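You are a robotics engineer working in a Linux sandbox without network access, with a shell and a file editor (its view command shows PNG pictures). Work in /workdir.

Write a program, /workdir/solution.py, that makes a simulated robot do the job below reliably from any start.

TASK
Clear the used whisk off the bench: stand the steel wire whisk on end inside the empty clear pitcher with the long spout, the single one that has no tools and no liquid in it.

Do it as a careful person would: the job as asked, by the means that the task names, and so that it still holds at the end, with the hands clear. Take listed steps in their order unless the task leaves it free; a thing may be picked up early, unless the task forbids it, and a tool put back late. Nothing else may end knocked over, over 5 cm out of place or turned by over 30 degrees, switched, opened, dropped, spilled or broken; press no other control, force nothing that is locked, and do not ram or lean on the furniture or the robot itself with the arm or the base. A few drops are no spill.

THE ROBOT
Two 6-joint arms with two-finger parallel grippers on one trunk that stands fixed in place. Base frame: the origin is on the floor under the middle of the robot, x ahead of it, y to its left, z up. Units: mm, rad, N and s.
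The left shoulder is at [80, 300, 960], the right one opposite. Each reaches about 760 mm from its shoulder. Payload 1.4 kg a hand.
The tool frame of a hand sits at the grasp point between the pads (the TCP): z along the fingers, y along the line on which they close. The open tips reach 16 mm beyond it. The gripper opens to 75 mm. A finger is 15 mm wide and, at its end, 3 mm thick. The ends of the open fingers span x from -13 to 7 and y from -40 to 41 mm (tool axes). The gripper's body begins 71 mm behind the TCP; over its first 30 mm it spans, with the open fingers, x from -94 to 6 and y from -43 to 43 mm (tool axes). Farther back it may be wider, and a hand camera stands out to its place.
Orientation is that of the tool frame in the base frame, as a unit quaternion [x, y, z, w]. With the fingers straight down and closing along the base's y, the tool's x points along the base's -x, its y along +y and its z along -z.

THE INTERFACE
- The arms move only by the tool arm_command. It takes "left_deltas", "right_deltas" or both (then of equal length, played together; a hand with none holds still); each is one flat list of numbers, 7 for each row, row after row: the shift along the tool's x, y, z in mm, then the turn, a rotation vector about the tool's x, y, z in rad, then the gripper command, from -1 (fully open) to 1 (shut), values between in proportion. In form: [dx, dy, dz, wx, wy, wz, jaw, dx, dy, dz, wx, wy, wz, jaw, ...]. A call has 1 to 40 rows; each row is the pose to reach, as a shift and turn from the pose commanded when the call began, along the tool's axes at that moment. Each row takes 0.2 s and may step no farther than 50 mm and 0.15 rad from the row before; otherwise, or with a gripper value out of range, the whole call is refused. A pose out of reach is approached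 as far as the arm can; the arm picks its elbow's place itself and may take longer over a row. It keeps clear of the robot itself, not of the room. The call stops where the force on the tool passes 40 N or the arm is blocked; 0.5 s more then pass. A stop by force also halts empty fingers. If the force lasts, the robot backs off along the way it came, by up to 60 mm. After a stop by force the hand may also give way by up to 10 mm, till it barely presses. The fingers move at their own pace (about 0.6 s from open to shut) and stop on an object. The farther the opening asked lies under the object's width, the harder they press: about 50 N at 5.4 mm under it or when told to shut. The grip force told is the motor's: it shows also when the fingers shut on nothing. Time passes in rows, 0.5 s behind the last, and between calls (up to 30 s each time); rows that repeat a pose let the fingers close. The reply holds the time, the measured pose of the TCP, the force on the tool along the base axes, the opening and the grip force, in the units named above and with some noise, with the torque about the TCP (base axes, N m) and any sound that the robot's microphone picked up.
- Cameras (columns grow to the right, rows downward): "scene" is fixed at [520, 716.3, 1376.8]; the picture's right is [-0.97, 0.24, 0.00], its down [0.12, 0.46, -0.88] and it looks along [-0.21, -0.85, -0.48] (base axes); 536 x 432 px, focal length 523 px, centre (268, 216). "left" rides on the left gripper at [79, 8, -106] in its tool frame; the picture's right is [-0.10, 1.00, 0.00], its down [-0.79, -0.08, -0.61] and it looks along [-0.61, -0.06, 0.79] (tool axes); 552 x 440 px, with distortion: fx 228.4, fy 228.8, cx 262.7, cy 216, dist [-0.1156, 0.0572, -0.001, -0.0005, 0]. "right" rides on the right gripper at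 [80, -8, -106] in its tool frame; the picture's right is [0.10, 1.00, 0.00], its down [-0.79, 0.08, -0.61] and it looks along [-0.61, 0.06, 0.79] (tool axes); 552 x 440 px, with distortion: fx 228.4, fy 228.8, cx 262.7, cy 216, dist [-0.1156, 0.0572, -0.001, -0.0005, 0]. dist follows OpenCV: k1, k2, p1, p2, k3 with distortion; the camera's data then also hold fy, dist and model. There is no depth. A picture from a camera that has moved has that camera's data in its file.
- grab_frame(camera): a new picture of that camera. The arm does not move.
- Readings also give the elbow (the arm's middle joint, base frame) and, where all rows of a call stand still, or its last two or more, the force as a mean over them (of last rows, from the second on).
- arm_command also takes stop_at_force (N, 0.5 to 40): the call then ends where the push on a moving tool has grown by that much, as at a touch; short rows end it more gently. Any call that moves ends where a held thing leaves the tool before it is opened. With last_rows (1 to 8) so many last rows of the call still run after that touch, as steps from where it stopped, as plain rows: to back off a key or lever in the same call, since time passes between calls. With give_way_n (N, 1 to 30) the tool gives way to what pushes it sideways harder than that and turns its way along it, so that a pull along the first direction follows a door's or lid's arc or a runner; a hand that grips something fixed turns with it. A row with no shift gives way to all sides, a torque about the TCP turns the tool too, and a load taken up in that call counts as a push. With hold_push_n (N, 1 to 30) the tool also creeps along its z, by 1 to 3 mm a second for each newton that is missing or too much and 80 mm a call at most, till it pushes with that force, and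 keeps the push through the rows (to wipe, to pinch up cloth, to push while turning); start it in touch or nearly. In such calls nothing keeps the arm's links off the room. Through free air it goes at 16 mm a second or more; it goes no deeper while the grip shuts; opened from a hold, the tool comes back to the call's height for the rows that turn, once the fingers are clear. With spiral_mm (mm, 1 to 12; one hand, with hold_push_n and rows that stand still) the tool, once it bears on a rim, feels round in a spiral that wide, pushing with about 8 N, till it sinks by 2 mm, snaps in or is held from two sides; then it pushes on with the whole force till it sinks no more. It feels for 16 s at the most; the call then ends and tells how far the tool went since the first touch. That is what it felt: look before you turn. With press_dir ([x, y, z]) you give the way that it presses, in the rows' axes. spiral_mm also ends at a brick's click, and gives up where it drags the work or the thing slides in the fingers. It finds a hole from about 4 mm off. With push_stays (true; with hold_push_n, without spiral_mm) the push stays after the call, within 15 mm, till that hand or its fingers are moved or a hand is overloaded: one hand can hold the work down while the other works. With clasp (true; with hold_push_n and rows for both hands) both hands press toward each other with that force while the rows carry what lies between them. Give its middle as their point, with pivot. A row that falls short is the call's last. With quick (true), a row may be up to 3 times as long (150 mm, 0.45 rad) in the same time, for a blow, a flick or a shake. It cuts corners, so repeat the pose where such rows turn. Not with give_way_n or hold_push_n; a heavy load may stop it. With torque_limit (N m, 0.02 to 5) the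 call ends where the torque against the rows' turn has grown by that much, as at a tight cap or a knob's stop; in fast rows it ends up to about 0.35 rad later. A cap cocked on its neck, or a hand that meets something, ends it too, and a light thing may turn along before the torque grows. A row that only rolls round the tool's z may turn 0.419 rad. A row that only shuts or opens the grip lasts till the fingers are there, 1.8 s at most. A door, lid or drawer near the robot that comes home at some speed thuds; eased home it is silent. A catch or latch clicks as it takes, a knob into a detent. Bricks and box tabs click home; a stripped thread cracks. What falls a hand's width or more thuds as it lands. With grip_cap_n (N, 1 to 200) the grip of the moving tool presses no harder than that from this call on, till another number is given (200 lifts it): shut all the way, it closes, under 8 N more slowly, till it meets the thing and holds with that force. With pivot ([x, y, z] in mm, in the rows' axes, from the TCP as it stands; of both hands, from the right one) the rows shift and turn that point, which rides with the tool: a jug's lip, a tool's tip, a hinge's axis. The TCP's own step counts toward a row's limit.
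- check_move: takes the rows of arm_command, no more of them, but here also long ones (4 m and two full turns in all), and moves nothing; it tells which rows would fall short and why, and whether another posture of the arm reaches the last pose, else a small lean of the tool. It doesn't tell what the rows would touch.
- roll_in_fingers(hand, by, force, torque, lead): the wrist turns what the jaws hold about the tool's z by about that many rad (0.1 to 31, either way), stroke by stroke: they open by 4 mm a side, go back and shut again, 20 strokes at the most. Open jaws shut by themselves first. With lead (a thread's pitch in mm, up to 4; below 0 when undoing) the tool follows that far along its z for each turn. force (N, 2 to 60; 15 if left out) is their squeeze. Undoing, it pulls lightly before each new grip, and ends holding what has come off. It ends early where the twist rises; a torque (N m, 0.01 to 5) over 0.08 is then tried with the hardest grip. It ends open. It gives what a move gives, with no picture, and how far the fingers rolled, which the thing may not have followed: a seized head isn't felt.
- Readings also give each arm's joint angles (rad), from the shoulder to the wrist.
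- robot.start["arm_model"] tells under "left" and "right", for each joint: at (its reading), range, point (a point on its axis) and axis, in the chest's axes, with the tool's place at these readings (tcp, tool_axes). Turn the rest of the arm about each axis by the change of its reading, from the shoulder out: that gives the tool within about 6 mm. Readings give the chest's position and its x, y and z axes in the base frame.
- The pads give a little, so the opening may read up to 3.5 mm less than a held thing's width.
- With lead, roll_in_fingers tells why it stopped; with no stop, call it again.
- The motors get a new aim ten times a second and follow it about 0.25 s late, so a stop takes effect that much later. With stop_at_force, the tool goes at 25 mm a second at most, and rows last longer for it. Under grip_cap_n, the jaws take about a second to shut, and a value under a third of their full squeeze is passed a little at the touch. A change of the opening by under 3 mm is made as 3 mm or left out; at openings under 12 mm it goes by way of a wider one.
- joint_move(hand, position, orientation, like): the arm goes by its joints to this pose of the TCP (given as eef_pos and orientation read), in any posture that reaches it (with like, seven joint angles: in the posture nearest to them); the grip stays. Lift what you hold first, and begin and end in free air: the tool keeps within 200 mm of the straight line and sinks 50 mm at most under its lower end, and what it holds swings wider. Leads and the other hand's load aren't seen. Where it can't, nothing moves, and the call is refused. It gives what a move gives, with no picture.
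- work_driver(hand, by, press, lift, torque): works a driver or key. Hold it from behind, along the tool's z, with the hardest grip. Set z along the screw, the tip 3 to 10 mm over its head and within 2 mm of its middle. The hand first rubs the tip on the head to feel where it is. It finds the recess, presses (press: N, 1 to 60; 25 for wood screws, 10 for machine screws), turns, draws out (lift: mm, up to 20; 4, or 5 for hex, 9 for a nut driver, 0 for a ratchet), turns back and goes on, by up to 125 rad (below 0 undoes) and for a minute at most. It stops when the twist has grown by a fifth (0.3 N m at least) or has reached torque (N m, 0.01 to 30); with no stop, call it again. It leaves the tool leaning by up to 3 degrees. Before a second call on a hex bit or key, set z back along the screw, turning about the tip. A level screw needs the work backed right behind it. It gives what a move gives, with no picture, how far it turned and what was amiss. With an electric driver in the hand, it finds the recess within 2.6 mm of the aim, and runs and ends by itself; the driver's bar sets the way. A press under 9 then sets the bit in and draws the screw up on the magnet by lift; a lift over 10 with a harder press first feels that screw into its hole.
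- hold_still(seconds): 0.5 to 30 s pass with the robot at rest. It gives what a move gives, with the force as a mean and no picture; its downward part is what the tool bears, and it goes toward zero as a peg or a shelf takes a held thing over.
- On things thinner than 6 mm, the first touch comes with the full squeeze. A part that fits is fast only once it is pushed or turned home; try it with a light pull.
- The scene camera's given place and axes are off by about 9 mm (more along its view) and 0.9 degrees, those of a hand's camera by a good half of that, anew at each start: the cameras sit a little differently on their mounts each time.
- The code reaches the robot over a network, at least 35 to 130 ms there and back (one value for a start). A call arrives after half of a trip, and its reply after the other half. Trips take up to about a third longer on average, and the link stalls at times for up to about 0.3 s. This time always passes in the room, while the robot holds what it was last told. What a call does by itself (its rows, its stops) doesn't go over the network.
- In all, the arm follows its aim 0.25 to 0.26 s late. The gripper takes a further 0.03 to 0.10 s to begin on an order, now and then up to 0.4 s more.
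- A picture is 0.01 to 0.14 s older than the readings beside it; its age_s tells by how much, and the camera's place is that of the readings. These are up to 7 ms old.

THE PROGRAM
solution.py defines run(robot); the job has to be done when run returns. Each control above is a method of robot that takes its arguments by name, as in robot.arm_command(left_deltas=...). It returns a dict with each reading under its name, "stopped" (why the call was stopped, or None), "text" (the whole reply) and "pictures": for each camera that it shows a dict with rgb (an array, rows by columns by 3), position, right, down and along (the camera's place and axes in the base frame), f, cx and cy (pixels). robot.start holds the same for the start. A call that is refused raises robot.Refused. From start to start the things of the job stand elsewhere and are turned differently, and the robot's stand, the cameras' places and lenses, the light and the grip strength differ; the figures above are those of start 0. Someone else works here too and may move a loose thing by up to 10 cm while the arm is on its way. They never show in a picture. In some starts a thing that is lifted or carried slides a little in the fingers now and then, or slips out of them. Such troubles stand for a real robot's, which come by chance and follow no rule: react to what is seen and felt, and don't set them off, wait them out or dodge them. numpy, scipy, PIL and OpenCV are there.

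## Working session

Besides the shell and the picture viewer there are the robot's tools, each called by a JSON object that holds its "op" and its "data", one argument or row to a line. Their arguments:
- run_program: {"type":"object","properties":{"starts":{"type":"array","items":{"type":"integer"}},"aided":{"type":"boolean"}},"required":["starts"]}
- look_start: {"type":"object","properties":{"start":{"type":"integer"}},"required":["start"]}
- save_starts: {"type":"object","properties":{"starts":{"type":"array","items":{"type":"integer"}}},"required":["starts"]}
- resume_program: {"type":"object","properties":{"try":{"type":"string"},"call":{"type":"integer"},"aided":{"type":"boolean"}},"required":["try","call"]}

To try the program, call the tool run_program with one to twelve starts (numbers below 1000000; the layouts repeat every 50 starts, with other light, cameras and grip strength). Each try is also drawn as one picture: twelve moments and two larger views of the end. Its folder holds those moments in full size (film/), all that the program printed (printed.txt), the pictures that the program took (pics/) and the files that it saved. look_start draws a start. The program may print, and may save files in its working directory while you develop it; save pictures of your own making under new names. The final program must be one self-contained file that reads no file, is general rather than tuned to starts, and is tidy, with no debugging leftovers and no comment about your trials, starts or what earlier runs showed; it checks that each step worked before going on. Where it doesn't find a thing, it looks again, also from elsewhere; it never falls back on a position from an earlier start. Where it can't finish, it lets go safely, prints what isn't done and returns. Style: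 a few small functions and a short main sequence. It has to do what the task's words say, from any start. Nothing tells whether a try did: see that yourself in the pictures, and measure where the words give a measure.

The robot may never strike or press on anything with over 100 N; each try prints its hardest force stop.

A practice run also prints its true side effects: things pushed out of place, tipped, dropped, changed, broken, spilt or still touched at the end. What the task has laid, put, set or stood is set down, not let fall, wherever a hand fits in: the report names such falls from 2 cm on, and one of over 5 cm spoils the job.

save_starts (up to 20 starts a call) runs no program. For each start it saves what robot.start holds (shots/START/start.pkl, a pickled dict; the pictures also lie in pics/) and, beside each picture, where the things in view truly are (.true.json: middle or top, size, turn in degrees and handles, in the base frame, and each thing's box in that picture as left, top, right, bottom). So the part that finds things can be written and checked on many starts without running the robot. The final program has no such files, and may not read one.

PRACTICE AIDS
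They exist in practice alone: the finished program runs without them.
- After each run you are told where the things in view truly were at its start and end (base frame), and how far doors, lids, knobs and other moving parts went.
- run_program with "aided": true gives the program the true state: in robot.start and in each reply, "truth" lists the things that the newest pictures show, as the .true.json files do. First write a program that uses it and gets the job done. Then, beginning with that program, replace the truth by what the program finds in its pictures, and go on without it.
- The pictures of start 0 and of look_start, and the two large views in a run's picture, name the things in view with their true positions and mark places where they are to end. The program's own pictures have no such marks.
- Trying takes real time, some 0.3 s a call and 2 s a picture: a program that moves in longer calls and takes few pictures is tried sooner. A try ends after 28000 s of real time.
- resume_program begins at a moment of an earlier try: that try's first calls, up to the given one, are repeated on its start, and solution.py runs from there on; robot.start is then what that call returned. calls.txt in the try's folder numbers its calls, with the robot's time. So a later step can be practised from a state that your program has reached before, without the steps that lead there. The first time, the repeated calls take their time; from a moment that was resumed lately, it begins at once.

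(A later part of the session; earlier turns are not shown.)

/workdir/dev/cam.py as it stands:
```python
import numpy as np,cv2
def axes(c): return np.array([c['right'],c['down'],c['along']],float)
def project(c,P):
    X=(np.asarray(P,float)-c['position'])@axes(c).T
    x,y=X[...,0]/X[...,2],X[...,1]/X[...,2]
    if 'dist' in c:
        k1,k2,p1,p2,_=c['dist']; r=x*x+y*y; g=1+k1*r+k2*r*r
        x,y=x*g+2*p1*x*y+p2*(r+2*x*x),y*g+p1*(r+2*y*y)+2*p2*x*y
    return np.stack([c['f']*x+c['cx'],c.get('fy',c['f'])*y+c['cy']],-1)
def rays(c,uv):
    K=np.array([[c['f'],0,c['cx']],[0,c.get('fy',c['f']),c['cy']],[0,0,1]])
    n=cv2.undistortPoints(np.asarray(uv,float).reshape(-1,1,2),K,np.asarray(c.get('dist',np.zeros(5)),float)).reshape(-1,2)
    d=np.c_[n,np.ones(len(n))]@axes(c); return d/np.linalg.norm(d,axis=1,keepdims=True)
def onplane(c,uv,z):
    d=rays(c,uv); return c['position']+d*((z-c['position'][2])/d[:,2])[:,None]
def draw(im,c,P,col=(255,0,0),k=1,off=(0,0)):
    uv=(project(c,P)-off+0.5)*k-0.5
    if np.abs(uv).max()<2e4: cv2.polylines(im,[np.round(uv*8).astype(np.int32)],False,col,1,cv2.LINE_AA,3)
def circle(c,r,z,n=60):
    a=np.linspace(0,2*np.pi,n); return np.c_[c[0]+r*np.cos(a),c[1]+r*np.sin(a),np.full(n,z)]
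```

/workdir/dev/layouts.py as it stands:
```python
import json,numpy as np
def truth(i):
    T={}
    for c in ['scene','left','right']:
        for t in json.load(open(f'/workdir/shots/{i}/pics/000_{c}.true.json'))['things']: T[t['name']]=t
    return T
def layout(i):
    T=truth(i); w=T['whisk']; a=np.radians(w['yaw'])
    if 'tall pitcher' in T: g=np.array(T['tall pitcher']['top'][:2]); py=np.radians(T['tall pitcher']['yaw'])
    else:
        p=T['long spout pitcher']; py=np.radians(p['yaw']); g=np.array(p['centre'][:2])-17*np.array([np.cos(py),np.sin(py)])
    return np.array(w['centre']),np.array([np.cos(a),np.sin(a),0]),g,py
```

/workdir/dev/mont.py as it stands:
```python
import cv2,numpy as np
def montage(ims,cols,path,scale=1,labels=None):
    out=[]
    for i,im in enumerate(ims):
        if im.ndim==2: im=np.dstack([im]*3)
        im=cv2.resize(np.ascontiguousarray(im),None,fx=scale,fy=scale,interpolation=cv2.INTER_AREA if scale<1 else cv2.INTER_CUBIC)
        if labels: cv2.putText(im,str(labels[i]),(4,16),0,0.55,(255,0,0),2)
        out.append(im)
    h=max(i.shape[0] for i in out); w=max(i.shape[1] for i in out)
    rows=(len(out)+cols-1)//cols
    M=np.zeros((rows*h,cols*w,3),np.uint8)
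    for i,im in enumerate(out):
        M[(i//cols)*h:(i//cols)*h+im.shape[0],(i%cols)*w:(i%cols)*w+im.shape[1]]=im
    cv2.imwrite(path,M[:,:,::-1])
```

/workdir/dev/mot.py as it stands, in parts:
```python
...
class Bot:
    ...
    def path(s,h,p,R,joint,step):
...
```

```bash
cd /workdir; head -24 runs/005_start0/printed.txt; echo; head -24 runs/005_start7/printed.txt; python3 -c "
import sys;sys.path.insert(0,'dev')
from mont import *
import pickle
L=pickle.load(open('runs/005_start0/log.pkl','rb'))+pickle.load(open('runs/005_start7/log.pkl','rb'))
L=[l for l in L if l['tag']!='']
montage([l['pic']['rgb'] for l in L],4,'view/a.png',0.87,[l['tag'] for l in L])
"
```

```text
t 1.3 left at [ 294.5  300.  1020.3] err [1.1 0.  0.3] [0.   0.46 0.  ] F [2.6, 0.5, 2.3] w 74.9 0.0 []
t 1.3 right at [ 229. -461. 1019.] err [ 1.   0.1 -1. ] [ 0.12  0.23 -0.11] F [3.5, -1.3, 2.0] w 74.9 0.1 []
(np.float64(0.7664266839679215), 1, -30, 0)
t 2.8 left at [ 378.1  280.8 1098.7] err [-1.9  0.8 -1.3] [0.03 0.66 0.59] F [-3.1, 0.0, -2.3] w 74.9 0.1 []
t 5.5 left at [501.4 188.7 978.8] err [-2.19  2.36  2.18] [0.16 0.02 0.39] F [-11.0, 0.2, -4.1] w 55.1 0.0 []
t 6.8 left at [509.3 167.3 948.1] err [0.54 0.28 6.12] [-0.33 -0.63 -0.21] F [1.5, -0.1, 2.4] w 55.1 0.1 []
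t 7.8 left at [509.4 153.2 937.4] err [-3.25  0.67  1.4 ] [-0.39  0.43 -0.33] F [-4.1, 0.3, -1.0] w 55.1 0.2 []
t 8.8 left at [512.8 151.9 937.6] err [ 0.15 -0.63  5.6 ] [-0.61 -0.45 -0.35] F [2.2, -0.3, 2.7] w 55.1 0.0 []
t 9.7 left at [512.5 152.3 933.9] err [-0.15 -0.23  5.9 ] [-0.54 -0.36 -0.37] F [0.4, 0.6, 1.3] w 55.1 0.1 []
t 10.5 left at [512.4 151.8 929.6] err [-0.25 -0.73  5.6 ] [-0.54 -0.36 -0.37] F [0.5, 0.4, 1.4] w 55.1 0.2 []
t 11.3 left at [513.5 151.8 927.3] err [ 0.85 -0.73  7.3 ] [-0.59 -0.6  -0.31] F [2.8, 0.2, 3.8] w 55.1 0.1 []
t 12.1 left at [513.2 151.7 922.8] err [ 0.55 -0.83  6.8 ] [-0.66 -0.69 -0.29] F [4.4, -0.3, 1.0] w 55.1 0.0 []
t 12.9 left at [513.5 151.6 918.9] err [ 0.85 -0.93  6.9 ] [-0.61 -0.63 -0.38] F [0.9, 0.2, 1.1] w 55.1 0.0 []
t 13.8 left at [513.9 151.4 915.5] err [ 1.25 -1.13  7.5 ] [-0.67 -0.71 -0.36] F [-0.1, 0.1, 1.9] w 55.1 0.1 []
t 14.6 left at [513.5 151.5 913.5] err [ 0.85 -1.03  9.5 ] [-0.67 -0.71 -0.36] F [2.5, 0.8, 4.2] w 55.1 0.1 []
t 15.4 left at [513.4 151.5 913.3] err [ 0.75 -1.03 13.3 ] [-0.59 -0.74 -0.18] F [6.5, 0.6, 7.6] w 55.1 0.6 []
t 17.5 left at [506.9 148.8 912.8] err [-5.75 -3.73 12.8 ] [-1.14  0.83 -0.37] F [3.4, -0.9, 6.2] w 13.5 49.7 []
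{'name': 'whisk', 'centre': [491.0, 192.0, 912.0], 'size': [233.0, 32.0, 32.0], 'yaw': -74.0, 'tilt': 19, 'foot_top_z': [887.0, 936.0]}
t 19.5 left at [501.5 184.1 966.5] err [ -2.09  -2.24 -10.12] [-0.13  1.64 -0.05] F [-6.0, 0.7, -4.7] w 13.5 49.6 []
{'name': 'whisk', 'centre': [485.0, 227.0, 967.0], 'size': [233.0, 32.0, 32.0], 'yaw': -73.0, 'tilt': 19, 'foot_top_z': [939.0, 994.0]}
t 22.4 left at [ 451.6  247.4 1094.1] err [ 1.6 -2.6 -5.9] [-0.15  1.05 -0.64] F [-0.2, -0.4, -2.9] w 13.5 49.5 []
{'name': 'whisk', 'centre': [402.0, 250.0, 1096.0], 'size': [233.0, 32.0, 32.0], 'yaw': -10.0, 'tilt': 21, 'foot_top_z': [1070.0, 1122.0]}
   in tool [ 42.15  -6.61 -25.49]
t 24.8 left at [ 450.6  248.4 1095.6] err [ 0.6 -1.6 -4.4] [-0.46  1.06  0.45] F [1.2, 0.6, 0.0] w 13.5 50.3 []

t 0.8 left at [ 290.2  244.9 1020.1] err [1.8 1.  0.1] [ 0.    0.34 -0.12] F [5.1, -0.7, 3.7] w 74.9 0.1 []
t 0.8 right at [ 226.4 -461.1 1019.8] err [ 0.6  0.3 -0.2] [ 0.23  0.34 -0.  ] F [3.5, -1.4, 2.5] w 74.9 0.1 []
(np.float64(-9.974824901528383), -1, 10, 0)
t 2.2 left at [ 374.7  279.8 1099.3] err [-5.3 -0.2 -0.7] [0.27 0.75 0.06] F [-5.4, -0.3, -6.6] w 74.9 0.1 []
t 3.6 left at [400.  191.4 988.8] err [0.46 0.57 3.86] [-0.55 -0.46 -0.12] F [-0.1, 0.8, 2.4] w 55.1 0.1 []
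t 4.8 left at [407.6 188.6 950.8] err [ 1.32 -0.55  5.26] [-0.58 -0.57 -0.  ] F [1.4, 0.3, 2.5] w 55.1 0.1 []
t 5.6 left at [411.7 187.6 940.4] err [ 0.36 -0.29  4.4 ] [-0.44 -0.36  0.01] F [2.0, 0.0, 2.6] w 55.1 0.1 []
t 6.4 left at [411.9 187.7 936.8] err [ 0.56 -0.19  4.8 ] [-0.56 -0.46 -0.  ] F [0.4, -0.3, 1.6] w 55.1 0.1 []
t 7.2 left at [412.1 187.5 934.2] err [ 0.76 -0.39  6.2 ] [-0.58 -0.57 -0.  ] F [1.2, -0.2, 2.8] w 55.1 0.1 []
t 7.9 left at [411.6 187.7 929.3] err [ 0.26 -0.19  5.3 ] [-0.56 -0.46 -0.  ] F [0.2, 0.7, 2.4] w 55.1 0.0 []
t 8.7 left at [411.8 187.2 925.3] err [ 0.46 -0.69  5.3 ] [-0.58 -0.57 -0.  ] F [0.4, -0.1, 1.6] w 55.1 0.2 []
t 9.5 left at [412.  188.1 921. ] err [0.66 0.21 5.  ] [-0.59 -0.57  0.11] F [1.9, -0.9, 4.0] w 55.1 0.0 []
t 10.3 left at [412.1 187.4 917.9] err [ 0.76 -0.49  5.9 ] [-0.56 -0.46 -0.  ] F [-0.2, 0.3, 1.5] w 55.1 0.0 []
t 11.1 left at [412.3 186.8 916.3] err [ 0.96 -1.09  8.3 ] [-0.58 -0.57 -0.  ] F [4.5, -0.4, 4.5] w 54.7 0.0 []
t 11.8 left at [412.3 186.8 916.1] err [ 0.96 -1.09 12.1 ] [-0.58 -0.57 -0.  ] F [4.2, -1.5, 8.0] w 54.7 0.1 []
t 12.6 left at [412.3 187.3 915.9] err [ 0.96 -0.59 15.9 ] [-0.75 -1.01 -0.01] F [3.9, -1.1, 8.9] w 54.7 0.0 []
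t 14.6 left at [413.3 184.8 915.4] err [ 1.96 -3.09 15.4 ] [-1.48 -1.26  0.05] F [1.9, -1.0, 8.4] w 13.7 59.0 []
{'name': 'whisk', 'centre': [454.0, 174.0, 912.0], 'size': [233.0, 32.0, 32.0], 'yaw': 168.0, 'tilt': 22, 'foot_top_z': [887.0, 937.0]}
t 16.4 left at [398.  191.4 977.6] err [-1.54  0.57 -7.34] [-0.1   1.46  0.02] F [-1.9, 0.2, -3.6] w 13.3 58.5 []
{'name': 'whisk', 'centre': [438.0, 181.0, 970.0], 'size': [233.0, 32.0, 32.0], 'yaw': 168.0, 'tilt': 23, 'foot_top_z': [947.0, 993.0]}
t 18.0 left at [ 447.9  250.2 1092.2] err [-2.1  0.2 -7.8] [0.25 1.26 0.18] F [-6.0, 0.2, -7.0] w 13.3 59.0 []
{'name': 'whisk', 'centre': [487.0, 243.0, 1101.0], 'size': [233.0, 32.0, 32.0], 'yaw': 172.0, 'tilt': 29, 'foot_top_z': [1044.0, 1158.0]}
   in tool [-39.09  -0.42  11.38]
t 20.6 left at [ 450.4  250.3 1095. ] err [ 0.4  0.3 -5. ] [-0.22  1.23  0.07] F [-1.5, 0.9, -2.6] w 13.3 59.1 []
```

View /workdir/view/a.png

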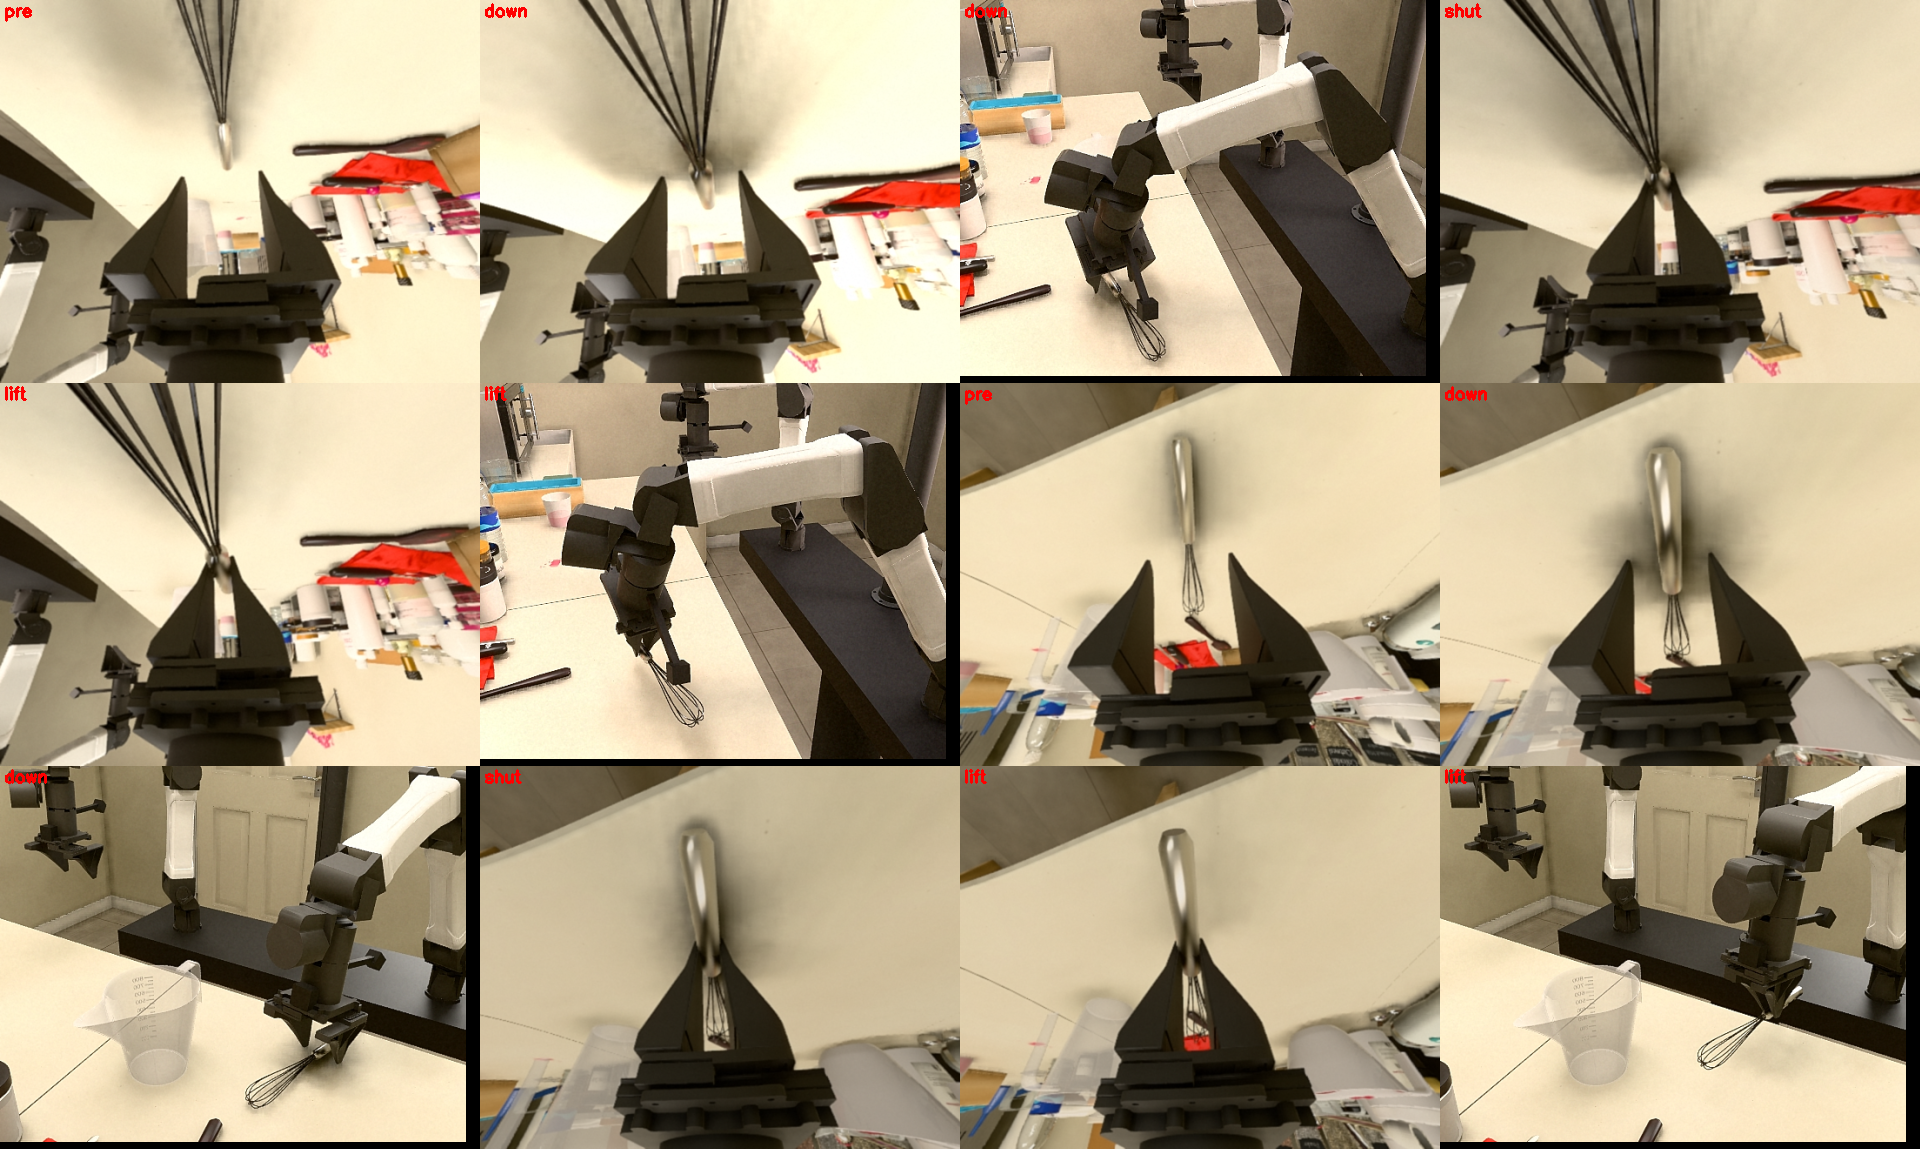

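```bash
cd /workdir; cat > dev/rect.py <<'E'
import sys;sys.path.insert(0,'dev')
from mont import *
from cam import *
from layouts import *
import pickle
ims=[]
for i in [3,4,14,39,44,49,35,10]:
    c=pickle.load(open(f'shots/{i}/start.pkl','rb'))['pictures']['scene'];c0,h,g,py=layout(i)
    n=np.cross([0,0,1],h);A,B=np.meshgrid(np.arange(-150,150,1/3),np.arange(-45,45,1/3))
    uv=project(c,c0+A[...,None]*h+B[...,None]*n).astype(np.float32)
    im=cv2.remap(c['rgb'],uv[...,0],uv[...,1],cv2.INTER_CUBIC)
    for x in range(-150,150,10): cv2.line(im,((x+150)*3,0),((x+150)*3,25 if x%50==0 else 10),(255,0,0),1)
    for y in range(-40,45,10): cv2.line(im,(0,(y+45)*3),(25 if y==0 else 10,(y+45)*3),(255,0,0),1)
    ims.append(im)
montage(ims,2,'view/a.png',1)
E
python3 dev/rect.py
```

```text
(no output)
```

View /workdir/view/a.png

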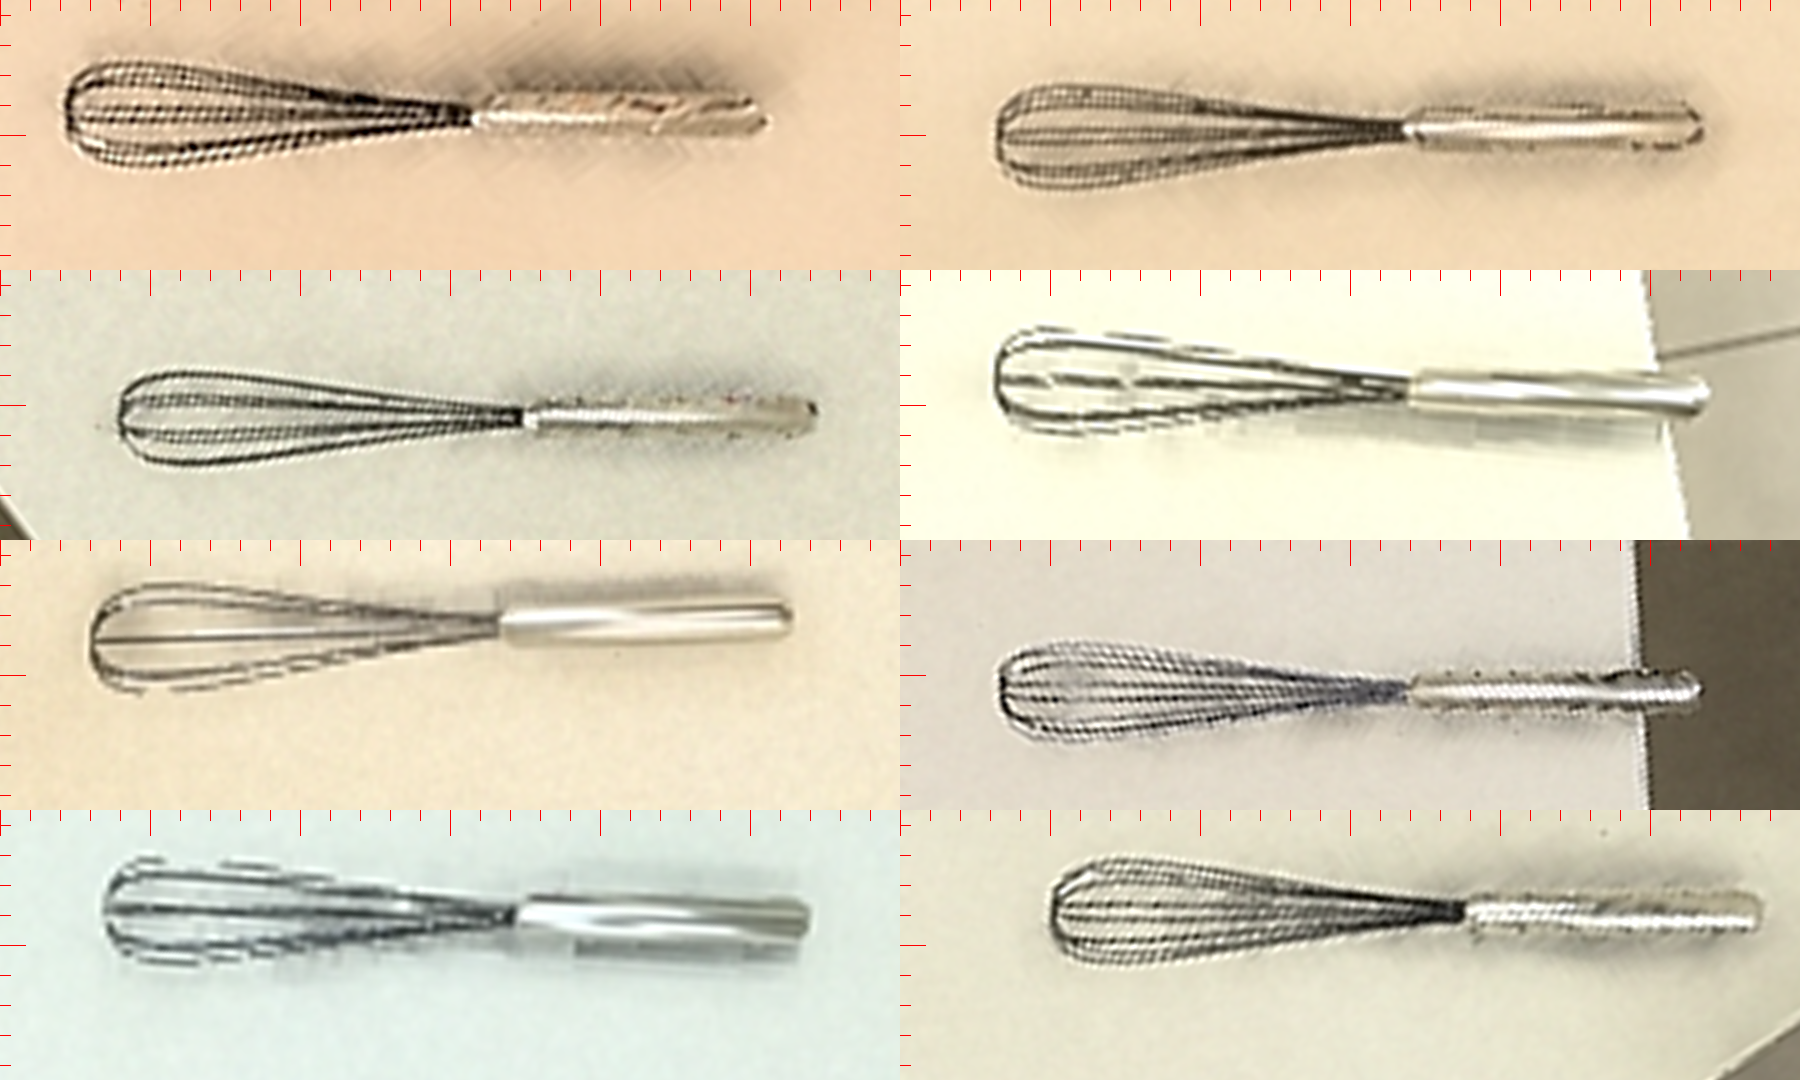

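```bash
mkdir -p /workdir/src; cd /workdir; cat > src/a_geom.py <<'E'
"""Stand the wire whisk on its head in the empty long-spout pitcher.

One hand picks the whisk up by its handle and passes it to the other, which lowers it into
the pitcher while the free hand's camera watches.  Units: mm, rad, N; poses are 4x4 matrices.
"""
import cv2
import numpy as np
from scipy.spatial.transform import Rotation

X, Y, Z = np.eye(3)
DEG = np.pi / 180
RNG = np.random.default_rng(0)

# ---------------------------------------------------------------- sizes of the things
BENCH = 900.0
WHISK_LENGTH, NECK, HANDLE_RADIUS = 233.0, 135.0, 7.0
# A whisk's frame sits at the tip of its head, z toward the handle.  Rows: z, radius.
HEAD = np.array([[0, 0], [1, 7], [5, 12], [12, 15.5], [25, 17], [45, 15.5], [70, 12], [100, 7], [NECK, 2.5]])
# A pitcher's frame sits under the middle of its floor, x toward the spout.
PITCHER_FLOOR, PITCHER_HEIGHT = 4.0, 148.0

# Things as balls (x, y, z, radius), to keep clear of.
WHISK_BALLS = np.array([[0, 0, z, r] for z, r in [(17, 18), (45, 18), (75, 15), (105, 12), (135, 12),
                                                  (160, 12), (190, 12), (222, 12)]])
PITCHER_BALLS = np.array([[0, 0, 40, 52], [0, 0, 90, 58], [75, 0, 115, 32], [105, 0, 132, 20], [128, 0, 142, 10],
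                          [-85, 0, 130, 20], [-97, 0, 95, 16], [-97, 0, 65, 16]]
                         + [[44 * np.cos(a), 44 * np.sin(a), 122, 23] for a in np.arange(8) * 45 * DEG])
HAND_BALLS = np.array([[-2, 29, 6, 11], [-2, -29, 6, 11], [-12, 34, -20, 19], [-12, -34, -20, 19],
                       [-18, 38, -50, 25], [-18, -38, -50, 25], [-62, 32, -62, 22], [-62, -32, -62, 22],
                       [-44, 0, -88, 45], [-44, 0, -130, 35], [30, 0, -114, 14], [60, 0, -114, 14],
                       [88, 0, -116, 20]])

# ---------------------------------------------------------------- the arms
SIDE = {"left": 1, "right": -1}
OTHER = {"left": "right", "right": "left"}
UPPER_ARM, FOREARM, FOREARM_BEND, WRIST = 264.0, 252.2, 0.2402, 74.0
WRIST_TO_TCP = np.array([44.0, 0.0, 166.3])
JOINT_LOW = np.array([-1.5, -1.0, 0.42, -1.535, 0.035, -2.059])
JOINT_HIGH = np.array([1.5, 2.059, 2.7, 1.535, 3.106, 2.059])


def norm(v):
    return np.linalg.norm(v, axis=-1)


def unit(v):
    return v / norm(v)[..., None]


def shift(offset):
    """Poses that only translate."""
    pose = np.tile(np.eye(4), np.shape(offset)[:-1] + (1, 1))
    pose[..., :3, 3] = offset
    return pose


def turn(axis, angle=1.0):
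    """Poses that only rotate."""
    vector = np.asarray(angle)[..., None] * axis
    pose = shift(np.zeros(vector.shape))
    pose[..., :3, :3] = Rotation.from_rotvec(vector.reshape(-1, 3)).as_matrix().reshape(vector.shape + (3,))
    return pose


def place(pose, points):
    """Points given in a pose's own frame, in the outer frame."""
    return points @ np.swapaxes(pose[..., :3, :3], -1, -2) + pose[..., None, :3, 3]


def place_balls(pose, balls):
    centres = place(pose, balls[:, :3])
    return np.concatenate([centres, np.broadcast_to(balls[:, 3:], centres.shape[:-1] + (1,))], -1)


def origin(pose):
    return pose[..., :3, 3]


def links(hand, joints):
    """Poses of the elbow, the two wrist joints and the tool."""
    side, q = SIDE[hand], np.moveaxis(joints, -1, 0)
    shoulder = shift([60, 300 * side, 960]) @ turn(Z, -side * q[0]) @ shift(20 * X) @ turn(Y, q[1])
    elbow = shoulder @ shift(UPPER_ARM * Z) @ turn(Y, q[2] - FOREARM_BEND)
    pitch = elbow @ shift(FOREARM * Z) @ turn(Y, q[3] + FOREARM_BEND)
    yaw = pitch @ shift(WRIST * Z) @ turn(X, -side * (q[4] - np.pi / 2))
    return elbow, pitch, yaw, yaw @ turn(Z, -side * q[5]) @ shift(WRIST_TO_TCP)


def solve(hand, tool):
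    """Joint angles for tool poses, and how far they stay inside their limits (below 0: out of reach)."""
    side = SIDE[hand]
    wrist = place(tool, -WRIST_TO_TCP[None])[..., 0, :] - [60, 300 * side, 960]
    heading = np.arctan2(wrist[..., 1], wrist[..., 0])
    m = turn(Z, -heading) @ tool
    pitch = (np.arctan2(m[..., 0, 2], m[..., 2, 2]) + 0.5) % (2 * np.pi) - 0.5
    out = norm(wrist[..., :2]) - 20 - WRIST * np.sin(pitch)
    up = wrist[..., 2] - WRIST * np.cos(pitch)
    bend = np.arccos(np.clip((out ** 2 + up ** 2 - UPPER_ARM ** 2 - FOREARM ** 2) / (2 * UPPER_ARM * FOREARM), -1, 1))
    lift = np.arctan2(out, up) - np.arctan2(FOREARM * np.sin(bend), UPPER_ARM + FOREARM * np.cos(bend))
    joints = np.stack([-side * heading, lift, bend + FOREARM_BEND, pitch - lift - bend - FOREARM_BEND,
                       np.pi / 2 + side * np.arcsin(np.clip(m[..., 1, 2], -1, 1)),
                       -side * np.arctan2(m[..., 1, 0], m[..., 1, 1])], -1)
    return joints, np.minimum(joints - JOINT_LOW, JOINT_HIGH - joints).min(-1)


def arm_balls(hand, joints, held=None):
    """An arm as balls; held is the whisk's pose in the tool's frame, if it is to be counted in."""
    elbow, pitch, yaw, tool = links(hand, joints)
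    parts = [place_balls(tool, HAND_BALLS),
             place_balls(yaw, np.array([[0, 0, 0, 42], [-65, 0, -5, 42]])),
             place_balls(pitch, np.array([[0, 0, 0, 45]])),
             place_balls(elbow, np.array([[0, 0, z, 40] for z in (0, 60, 120, 180)]))]
    if held is not None:
        parts.append(place_balls(tool @ held, WHISK_BALLS))
    return np.concatenate(parts, -2)


def gap(balls, others):
    """Least distance between two sets of balls."""
    a, b = balls[..., :, None, :], others[..., None, :, :]
    return (norm(a[..., :3] - b[..., :3]) - a[..., 3] - b[..., 3]).min((-1, -2))


def over_bench(balls):
    return (balls[..., 2] - balls[..., 3]).min(-1) - BENCH
E
cat > src/c_plan.py <<'E'


# ---------------------------------------------------------------- planning
class Setback(Exception):
    """A step did not work out."""


def grip_pose(along, slant, side):
    """Tool poses in the whisk's frame, with the fingers coming from its +x.

    along: where on its axis; slant: how far the fingers point toward the head;
    side: 1 with the hand's camera toward the head, -1 with it toward the handle's end.
    """
    return (shift(np.asarray(along)[..., None] * Z) @ turn(Y, -np.pi / 2 - slant)
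            @ turn(Z, np.pi * (np.asarray(side) > 0)))


def best(cost, allowed, what):
    if not allowed.any():
        raise Setback(f"there is no reachable and clear pose {what}")
    return np.argmin(np.where(allowed, cost, np.inf))


def plan_pick(whisk, pitcher, hands=tuple(SIDE)):
    """The hand and the tool pose with which to take the lying whisk by the neck end of its handle."""
    slant, lean, side = (a.ravel() for a in np.meshgrid(np.arange(-42, 43, 3) * DEG, np.arange(-40, 41, 2.5) * DEG,
                                                        [1, -1]))
    tool = whisk @ turn(Z, lean) @ grip_pose(PICK_ALONG, slant, side) @ shift(-7 * Z)
    options = []
    for hand in hands:
        joints, slack = solve(hand, tool)
        above, slack_above = solve(hand, shift(25 * Z) @ tool @ shift(-45 * Z))
        slack = np.minimum(slack, slack_above)
        room = np.minimum(*(gap(arm_balls(hand, q), place_balls(pitcher, PITCHER_BALLS)) for q in (joints, above)))
        cost = ((lean / DEG / 10) ** 2 + (slant / DEG / 25) ** 2 + 25 * np.maximum(0.15 - slack, 0)
                + np.maximum(45 - room, 0) / 5 + 3 * (hand == "right"))
        options.append((cost, (slack > 0.0) & (room > 8) & (slant * side < 28 * DEG)))
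    index = best(*np.concatenate(options, 1) @ np.eye(len(tool) * len(hands), 0) if False else
                 (np.concatenate([o[0] for o in options]), np.concatenate([o[1] for o in options])), "to pick the whisk")
    return hands[index // len(tool)], tool[index % len(tool)]
E
cat > src/c_plan.py <<'E'


# ---------------------------------------------------------------- planning
PICK_ALONG, PASS_ALONG = 153.0, 205.0


class Setback(Exception):
    """A step did not work out."""


def grip_pose(along, slant, side):
    """Tool poses in the whisk's frame, with the fingers coming from its +x.

    along: where on its axis; slant: how far the fingers point toward the head;
    side: 1 with the hand's camera toward the head, -1 with it toward the handle's end.
    """
    return shift(along * Z) @ turn(Y, -np.pi / 2 - slant) @ turn(Z, np.pi * (np.asarray(side) > 0))


def grid(*ranges):
    return [a.ravel() for a in np.meshgrid(*ranges)]


def best(cost, allowed, purpose):
    if not np.any(allowed):
        raise Setback(f"no clear pose within reach {purpose}")
    return np.argmin(np.where(allowed, cost, np.inf))


def lack(value, wanted):
    """0 where the value is as large as wanted, 1 where it is 0."""
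    return np.maximum(1 - value / wanted, 0) ** 2


def plan_pick(whisk, pitcher, hands):
    """The hand and the tool pose with which to take the lying whisk by the neck end of its handle."""
    slant, lean, side = grid(np.arange(-42, 43, 3) * DEG, np.arange(-40, 41, 2.5) * DEG, [1, -1])
    tool = whisk @ turn(Z, lean) @ grip_pose(PICK_ALONG, slant, side) @ shift(-7 * Z)
    stages = np.stack([tool, over(tool)])
    cost, allowed = [], []
    for hand in hands:
        joints, slack = solve(hand, stages)
        room = gap(arm_balls(hand, joints), place_balls(pitcher, PITCHER_BALLS)).min(0)
        cost.append((lean / DEG / 10) ** 2 + (slant / DEG / 25) ** 2 + 4 * lack(slack.min(0), 0.15)
                    + 15 * lack(room, 50) + 4 * (hand == "right"))
        allowed.append((slack.min(0) > 0) & (room > 8) & (slant * side < 28 * DEG))
    index = best(cost, allowed, "to pick the whisk up")
    return hands[index // len(tool)], tool[index % len(tool)]


def over(tool):
    """Where a hand waits before it goes down to a grip on the bench."""
    return shift(25 * Z) @ tool @ shift(-45 * Z)


def plan_pass(giver, held, pitcher, count=40000):
    """Tool poses of the giver and the taker for passing the whisk, low over the free part of the bench."""
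    taker = OTHER[giver]
    along = PASS_ALONG if origin(np.linalg.inv(held))[2] < (PICK_ALONG + PASS_ALONG) / 2 else PICK_ALONG
    spot = RNG.uniform([470, -120, 980], [600, 200, 1170], (count, 3))
    heading = np.arctan2(spot[:, 1] - 300 * SIDE[giver], spot[:, 0] - 60)
    give = (shift(spot) @ turn(Z, heading + RNG.uniform(-1, 1, count)) @ turn(Y, RNG.uniform(1.3, 2.9, count))
            @ turn(Z, RNG.uniform(-2, 2, count)))
    take = (give @ held @ turn(Z, RNG.uniform(0, 2 * np.pi, count))
            @ grip_pose(along, RNG.uniform(12, 28, count) * DEG, 1) @ shift(3 * Z))
    back = np.stack([np.eye(4), shift(-70 * Z)])[:, None]
    (q_give, slack_give), (q_take, slack_take) = solve(giver, give @ back), solve(taker, take @ back)
    slack = np.minimum(slack_give, slack_take).min(0)
    keep = slack > 0.04
    give, take, slack = give[keep], take[keep], slack[keep]
    giving, taking = arm_balls(giver, q_give[0, keep]), arm_balls(taker, q_take[:, keep])
    whisk = place_balls(give @ held, WHISK_BALLS)
    both = np.concatenate([giving, *taking, whisk], -2)
    room = np.minimum(gap(both, place_balls(pitcher, PITCHER_BALLS)), over_bench(both))
    apart = gap(giving, taking[0])
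    middle = whisk[:, 4, :3]
    cost = (8 * lack(slack, 0.3) + 10 * lack(room, 70) + 20 * lack(apart, 30) + (middle[:, 2] - BENCH) / 100
            + np.abs(middle[:, 0] - 560) / 40 + 4 * lack(norm((middle - origin(pitcher))[:, :2]), 250))
    index = best(cost, (room > 30) & (apart > 8), "to pass the whisk")
    return give[index], take[index]


def standing(pitcher, toward, lean, height):
    """Poses of the whisk with its tip at a height over the pitcher's floor, leaning toward a direction."""
    return pitcher @ turn(Z, toward) @ shift((PITCHER_FLOOR + height) * Z) @ turn(Y, lean)


def plan_insert(hand, held, pitcher):
    """Poses of the whisk on its way from over the rim to the floor, where it leans away from the spout."""
    toward, spin, entry = grid(np.arange(90, 271, 15) * DEG, np.arange(0, 360, 7.5) * DEG, np.arange(0, 31, 10) * DEG)
    to_shoulder = pitcher[:3, :3].T @ ([60, 300 * SIDE[hand], 0] - origin(pitcher))
    homeward = np.arctan2(to_shoulder[1], to_shoulder[0])
    hover = standing(pitcher, homeward, entry, HOVER) @ turn(Z, spin - homeward)
    end = standing(pitcher, toward, LEAN, 0) @ turn(Z, spin - toward)
    end[:, :3, 3] += 8 * unit(end[:, :3, 2] * [1, 1, 0])
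    joints, slack = solve(hand, np.stack([hover, end]) @ np.linalg.inv(held))
    room = gap(arm_balls(hand, joints[1]), place_balls(pitcher, PITCHER_BALLS))
    cost = (6 * lack(slack.min(0), 0.3) + 6 * lack(room, 40) + ((toward - np.pi) / DEG / 70) ** 2
            + (entry / DEG / 25) ** 2 + (joints[..., 4] - np.pi / 2).mean(0) ** 2)
    index = best(cost, (slack.min(0) > 0.03) & (room > 5), "to stand the whisk in the pitcher")
    return hover[index], end[index]


HOVER, LEAN = 175.0, 15 * DEG


def plan_route(hand, start, goal, held, obstacles):
    """Joint angles to go through from start to goal, with a detour if the direct way is not clear."""
    detours = (start + goal) / 2 + RNG.normal(0, 1, (300, 6)) * np.linspace(0, 0.7, 300)[:, None]
    detours = np.clip(detours, JOINT_LOW + 0.03, JOINT_HIGH - 0.03)
    t = np.linspace(0, 1, 21)[:, None, None]
    routes = (1 - t) ** 2 * start + t ** 2 * goal + 2 * t * (1 - t) * (2 * detours - (start + goal) / 2)
    balls = arm_balls(hand, routes, held)
    room = np.minimum(gap(balls, obstacles), over_bench(balls))
    wanted = np.minimum(50, np.minimum(room[0] + 250 * t[..., 0], room[-1] + 250 * (1 - t[..., 0])))
    inside = np.minimum(routes - JOINT_LOW, JOINT_HIGH - routes)[2:-2].min((0, 2)) > 0
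    cost = np.maximum(wanted - room, 0).max(0) + norm(np.diff(balls[..., :3], axis=0)).mean(-1).sum(0) / 20
    inside[0] = True
    return routes[:, best(cost, inside & (room.min(0) > np.minimum(room[[0, -1]].min(0) - 5, 10)), "on the way")]
E
cat > dev/lib.py <<'E'
import sys,glob,pickle,time
sys.path.insert(0,'/workdir/dev')
for f in sorted(glob.glob('/workdir/src/[a-f]_*.py')): exec(compile(open(f).read(),f,'exec'))
from layouts import layout,truth
from mont import montage
np.set_printoptions(precision=2,suppress=True,linewidth=170)
def true_poses(i):
    c,h,g,py=layout(i)
    return whisk_from(c,np.arctan2(h[1],h[0])),shift([*g,BENCH])@turn(Z,py)
def whisk_from(c,yaw):
    return shift([c[0],c[1],912.])@turn(Z,yaw+np.pi)@turn(Y,-np.pi/2-0.042)@shift(-116.5*Z)
E
cat > dev/t_plan.py <<'E'
exec(open('/workdir/dev/lib.py').read())
for i in range(50):
    W,P=true_poses(i); t0=time.time()
    try:
        h,T=plan_pick(W,P,['left','right']); held=np.linalg.inv(T)@W
        G=np.linalg.inv(held)
        out='%2d %s slant %3d lean %3d side %+d sl %.2f'%(i,h[0],np.degrees(np.arcsin(-G[2,2])),np.degrees(np.arcsin(T[2,1])),-np.sign(G[2,0]),solve(h,T)[1])
        for k in range(2):
            give,take=plan_pass(h,held,P); qg,sg=solve(h,give);qt,st=solve(OTHER[h],take)
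            out+=' | pass %s sl %.2f %.2f apart %d angle %d el %d'%(origin(give).round(),sg,st,gap(arm_balls(h,qg),arm_balls(OTHER[h],qt)),np.degrees(np.arccos(give[:3,2]@take[:3,2])),np.degrees(np.arcsin((give@held)[2,2])))
            held=np.linalg.inv(take)@give@held;h=OTHER[h]
            try:
                ho,en=plan_insert(h,held,P);break
            except Setback: pass
        q,s=solve(h,np.stack([ho,en])@np.linalg.inv(held))
        out+=' | ins %s entry %d toward %d room %d'%(s,np.degrees(np.arccos(min(1,ho[2,2]))),np.degrees(np.arctan2(*(P[:3,:3].T@en[:3,2])[1::-1])),gap(arm_balls(h,q[1]),place_balls(P,PITCHER_BALLS)))
    except Setback as e: out+=str(e)
    print(out,'%.1fs'%(time.time()-t0))
E
python3 dev/t_plan.py
```

```text
 0 l slant -18 lean   4 side +1 sl 0.44 | pass [ 558.  150. 1112.] sl 0.70 0.34 apart 19 angle 65 el 60 | ins [0.7  1.02] entry 9 toward -165 room 38 0.5s
 1 l slant  24 lean  -2 side -1 sl 0.38 | pass [ 546.   36. 1043.] sl 0.40 0.28 apart 23 angle 134 el -10 | ins [0.67 0.59] entry 9 toward 180 room 46 0.3s
 2 l slant   5 lean   0 side -1 sl 0.44 | pass [ 481.  133. 1033.] sl 0.47 0.56 apart 20 angle 62 el 11 | ins [0.71 0.51] entry 9 toward 180 room 48 0.3s
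 3 l slant -24 lean  -4 side +1 sl 0.45 | pass [ 556.  154. 1121.] sl 0.57 0.80 apart 30 angle 107 el 44 | ins [0.6  0.66] entry 10 toward 180 room 45 0.4s
 4 l slant -33 lean   0 side +1 sl 0.30 | pass [ 554.  176. 1049.] sl 0.56 0.76 apart 28 angle 88 el 29 | ins [0.68 0.58] entry 9 toward 180 room 46 0.4s
 5 l slant  -9 lean   4 side -1 sl 0.30 | pass [ 516.  183. 1036.] sl 0.58 0.44 apart 30 angle 43 el 16 | ins [0.59 0.54] entry 10 toward 180 room 49 0.3s
 6 l slant   5 lean -12 side +1 sl 0.42 | pass [ 491.   73. 1031.] sl 0.41 0.47 apart 9 angle 153 el 0 | ins [0.77 0.37] entry 20 toward -105 room 42 0.5s
 7 l slant   2 lean   0 side -1 sl 0.42 | pass [ 517.  150. 1159.] sl 0.44 0.58 apart 30 angle 151 el 21 | ins [0.76 0.86] entry 20 toward 180 room 44 0.3s
 8 l slant -27 lean   0 side +1 sl 0.42 | pass [ 557.  120. 1109.] sl 0.73 0.39 apart 26 angle 100 el 61 | ins [0.77 0.3 ] entry 20 toward -165 room 37 0.4s
 9 l slant -12 lean   4 side +1 sl 0.42 | pass [ 488.  142. 1099.] sl 0.38 0.59 apart 21 angle 128 el 57 | ins [0.57 0.67] entry 10 toward 180 room 45 0.4s
10 l slant   2 lean   0 side -1 sl 0.44 | pass [ 561.  175. 1142.] sl 0.61 0.41 apart 33 angle 77 el 19 | ins [0.88 0.82] entry 20 toward 180 room 45 0.3s
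11 l slant  -6 lean   2 side +1 sl 0.43 | pass [ 474.  193. 1114.] sl 0.49 0.75 apart 16 angle 128 el 54 | ins [0.76 0.98] entry 20 toward 180 room 42 0.5s
12 l slant -36 lean   0 side +1 sl 0.32 | pass [ 548.  182. 1081.] sl 0.72 0.58 apart 28 angle 71 el 16 | ins [0.64 0.98] entry 0 toward -165 room 35 0.4s
13 l slant -18 lean  -2 side +1 sl 0.45 | pass [ 538.  124. 1149.] sl 0.67 0.43 apart 24 angle 113 el 63 | ins [0.81 1.1 ] entry 10 toward 165 room 37 0.4s
14 l slant -18 lean  -2 side +1 sl 0.45 | pass [ 550.  153. 1124.] sl 0.60 0.74 apart 24 angle 122 el 43 | ins [0.57 0.58] entry 9 toward 180 room 46 0.4s
15 l slant -18 lean   0 side -1 sl 0.14 | pass [ 535.  177. 1150.] sl 0.21 0.45 apart 27 angle 47 el 4 | ins [0.76 0.69] entry 9 toward 165 room 35 0.3s
16 l slant  -9 lean -17 side -1 sl 0.41 | pass [ 560.  181. 1055.] sl 0.24 0.67 apart 30 angle 41 el 11 | ins [0.3 0.5] entry 9 toward 165 room 38 0.4s
17 l slant  14 lean   2 side -1 sl 0.44 | pass [ 552.  158. 1022.] sl 0.76 0.46 apart 28 angle 119 el 4 | ins [0.84 0.81] entry 20 toward 180 room 49 0.4s
18 l slant -27 lean  -4 side +1 sl 0.43 | pass [ 558.   57. 1108.] sl 0.69 0.99 apart 27 angle 97 el 43 | ins [0.56 0.26] entry 10 toward 165 room 43 0.4s
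19 l slant   5 lean   0 side -1 sl 0.41 | pass [ 550.  177. 1168.] sl 0.22 0.39 apart 31 angle 156 el 14 | ins [0.71 0.63] entry 10 toward -165 room 38 0.3s
20 l slant -33 lean   7 side +1 sl 0.37 | pass [ 566.  185. 1055.] sl 0.74 0.77 apart 28 angle 75 el 26 | ins [0.6  1.05] entry 20 toward 180 room 44 0.4s
21 l slant  -9 lean   0 side -1 sl 0.13 | pass [ 559.  168. 1035.] sl 0.66 0.42 apart 31 angle 53 el -3 | ins [0.66 0.95] entry 9 toward -165 room 34 0.3s
22 l slant   0 lean  12 side -1 sl 0.42 | pass [ 512.  194. 1106.] sl 0.25 0.48 apart 29 angle 65 el 20 | ins [0.37 0.89] entry 9 toward 180 room 39 0.3s
23 l slant  12 lean   2 side -1 sl 0.46 | pass [ 525.  105. 1059.] sl 0.35 0.43 apart 29 angle 144 el 5 | ins [0.33 0.37] entry 0 toward 180 room 42 0.3s
24 l slant  -6 lean  29 side -1 sl 0.22 | pass [ 562.   82. 1057.] sl 0.63 0.48 apart 32 angle 54 el -4 | ins [0.83 0.52] entry 20 toward 150 room 47 0.3s
25 l slant   2 lean   0 side -1 sl 0.47 | pass [ 517.  165. 1053.] sl 0.72 0.55 apart 22 angle 54 el 6 | ins [0.86 0.83] entry 20 toward 180 room 45 0.3s
26 l slant   2 lean  -2 side +1 sl 0.40 | pass [ 523.  -77. 1166.] sl 0.48 0.38 apart 12 angle 164 el 31 | ins [0.74 0.47] entry 10 toward 180 room 44 0.5s
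27 l slant   2 lean  -2 side +1 sl 0.17 | pass [ 571.   92. 1093.] sl 0.47 0.42 apart 11 angle 158 el 35 | ins [0.33 0.51] entry 0 toward 180 room 39 0.4s
28 l slant -21 lean   2 side +1 sl 0.44 | pass [ 558.  186. 1109.] sl 0.46 0.39 apart 27 angle 112 el 59 | ins [0.34 0.94] entry 10 toward -165 room 35 0.4s
29 l slant -21 lean   0 side +1 sl 0.46 | pass [ 569.  153. 1144.] sl 0.55 0.23 apart 25 angle 100 el 72 | ins [0.23 0.84] entry 9 toward 180 room 45 0.4s
30 l slant   5 lean  17 side +1 sl 0.44 | pass [ 532.  -78. 1160.] sl 0.35 0.38 apart 8 angle 153 el 18 | ins [0.32 0.97] entry 9 toward 180 room 39 0.4s
31 l slant -18 lean   0 side +1 sl 0.51 | pass [ 547.  135. 1128.] sl 0.43 0.83 apart 22 angle 105 el 61 | ins [0.49 0.7 ] entry 10 toward 180 room 45 0.4s
32 l slant -24 lean  -7 side -1 sl 0.16 | pass [ 560.  110. 1047.] sl 0.43 0.22 apart 30 angle 61 el -4 | ins [0.65 0.59] entry 9 toward 180 room 38 0.3s
33 l slant   5 lean   0 side +1 sl 0.26 | pass [ 512.   97. 1154.] sl 0.58 0.76 apart 9 angle 136 el 73 | ins [0.68 0.98] entry 0 toward 165 room 39 0.4s
34 l slant   5 lean   0 side -1 sl 0.46 | pass [ 542.   37. 1130.] sl 0.31 0.67 apart 31 angle 158 el 19 | ins [0.9  0.83] entry 9 toward 165 room 39 0.3s
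35 l slant  14 lean   2 side -1 sl 0.43 | pass [ 547.  163. 1014.] sl 0.45 0.35 apart 28 angle 139 el 6 | ins [0.32 0.37] entry 0 toward 180 room 42 0.3s
36 l slant   9 lean   2 side -1 sl 0.43 | pass [ 556.  186. 1149.] sl 0.55 0.44 apart 28 angle 78 el 17 | ins [0.73 0.87] entry 9 toward -165 room 38 0.3s
37 l slant -27 lean  -2 side -1 sl 0.11 | pass [ 561.  170. 1138.] sl 0.42 0.50 apart 24 angle 47 el 9 | ins [0.43 0.79] entry 9 toward 180 room 44 0.3s
38 l slant -42 lean  -9 side +1 sl 0.32 | pass [ 572.  183. 1027.] sl 0.86 0.60 apart 31 angle 81 el 7 | ins [0.82 0.81] entry 9 toward -165 room 38 0.4s
39 l slant   5 lean   0 side -1 sl 0.45 | pass [ 563.  189. 1022.] sl 0.70 0.54 apart 21 angle 63 el 19 | ins [0.36 0.74] entry 10 toward 180 room 47 0.3s
40 l slant -24 lean   2 side -1 sl 0.09 | pass [ 550.  184. 1029.] sl 0.45 0.38 apart 27 angle 48 el 14 | ins [0.91 0.85] entry 20 toward 180 room 46 0.3s
41 l slant   5 lean   4 side +1 sl 0.41 | pass [ 519.  120. 1085.] sl 0.49 0.81 apart 9 angle 136 el 41 | ins [0.26 0.39] entry 0 toward 180 room 44 0.4s
42 l slant   0 lean   0 side -1 sl 0.45 | pass [ 520.  161. 1081.] sl 0.42 0.62 apart 26 angle 54 el 18 | ins [0.41 0.31] entry 9 toward 150 room 47 0.3s
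43 l slant   0 lean   0 side +1 sl 0.22 | pass [ 521.   94. 1142.] sl 0.51 0.73 apart 13 angle 132 el 54 | ins [0.37 0.74] entry 10 toward 180 room 45 0.4s
44 l slant -41 lean   9 side +1 sl 0.29 | pass [ 576.  169. 1029.] sl 0.78 0.79 apart 35 angle 95 el 16 | ins [0.77 0.63] entry 9 toward -149 room 33 0.4s
45 l slant  -8 lean  -7 side -1 sl 0.29 | pass [ 538.  170. 1100.] sl 0.37 0.38 apart 29 angle 47 el 4 | ins [0.6  0.56] entry 9 toward 180 room 48 0.3s
46 l slant -18 lean  -7 side -1 sl 0.22 | pass [ 549.  184. 1047.] sl 0.62 0.31 apart 33 angle 59 el -4 | ins [0.64 1.09] entry 19 toward 180 room 46 0.3s
47 l slant   0 lean   0 side -1 sl 0.30 | pass [ 508.  146. 1120.] sl 0.43 0.41 apart 26 angle 52 el 12 | ins [0.75 0.85] entry 20 toward 180 room 44 0.3s
48 l slant   5 lean   0 side -1 sl 0.47 | pass [ 545.  106. 1037.] sl 0.55 0.42 apart 20 angle 59 el 15 | ins [0.44 1.01] entry 0 toward 165 room 39 0.3s
49 l slant   9 lean   0 side -1 sl 0.44 | pass [ 528.  156. 1029.] sl 0.38 0.47 apart 28 angle 77 el 13 | ins [0.85 0.78] entry 9 toward 180 room 38 0.3s
```

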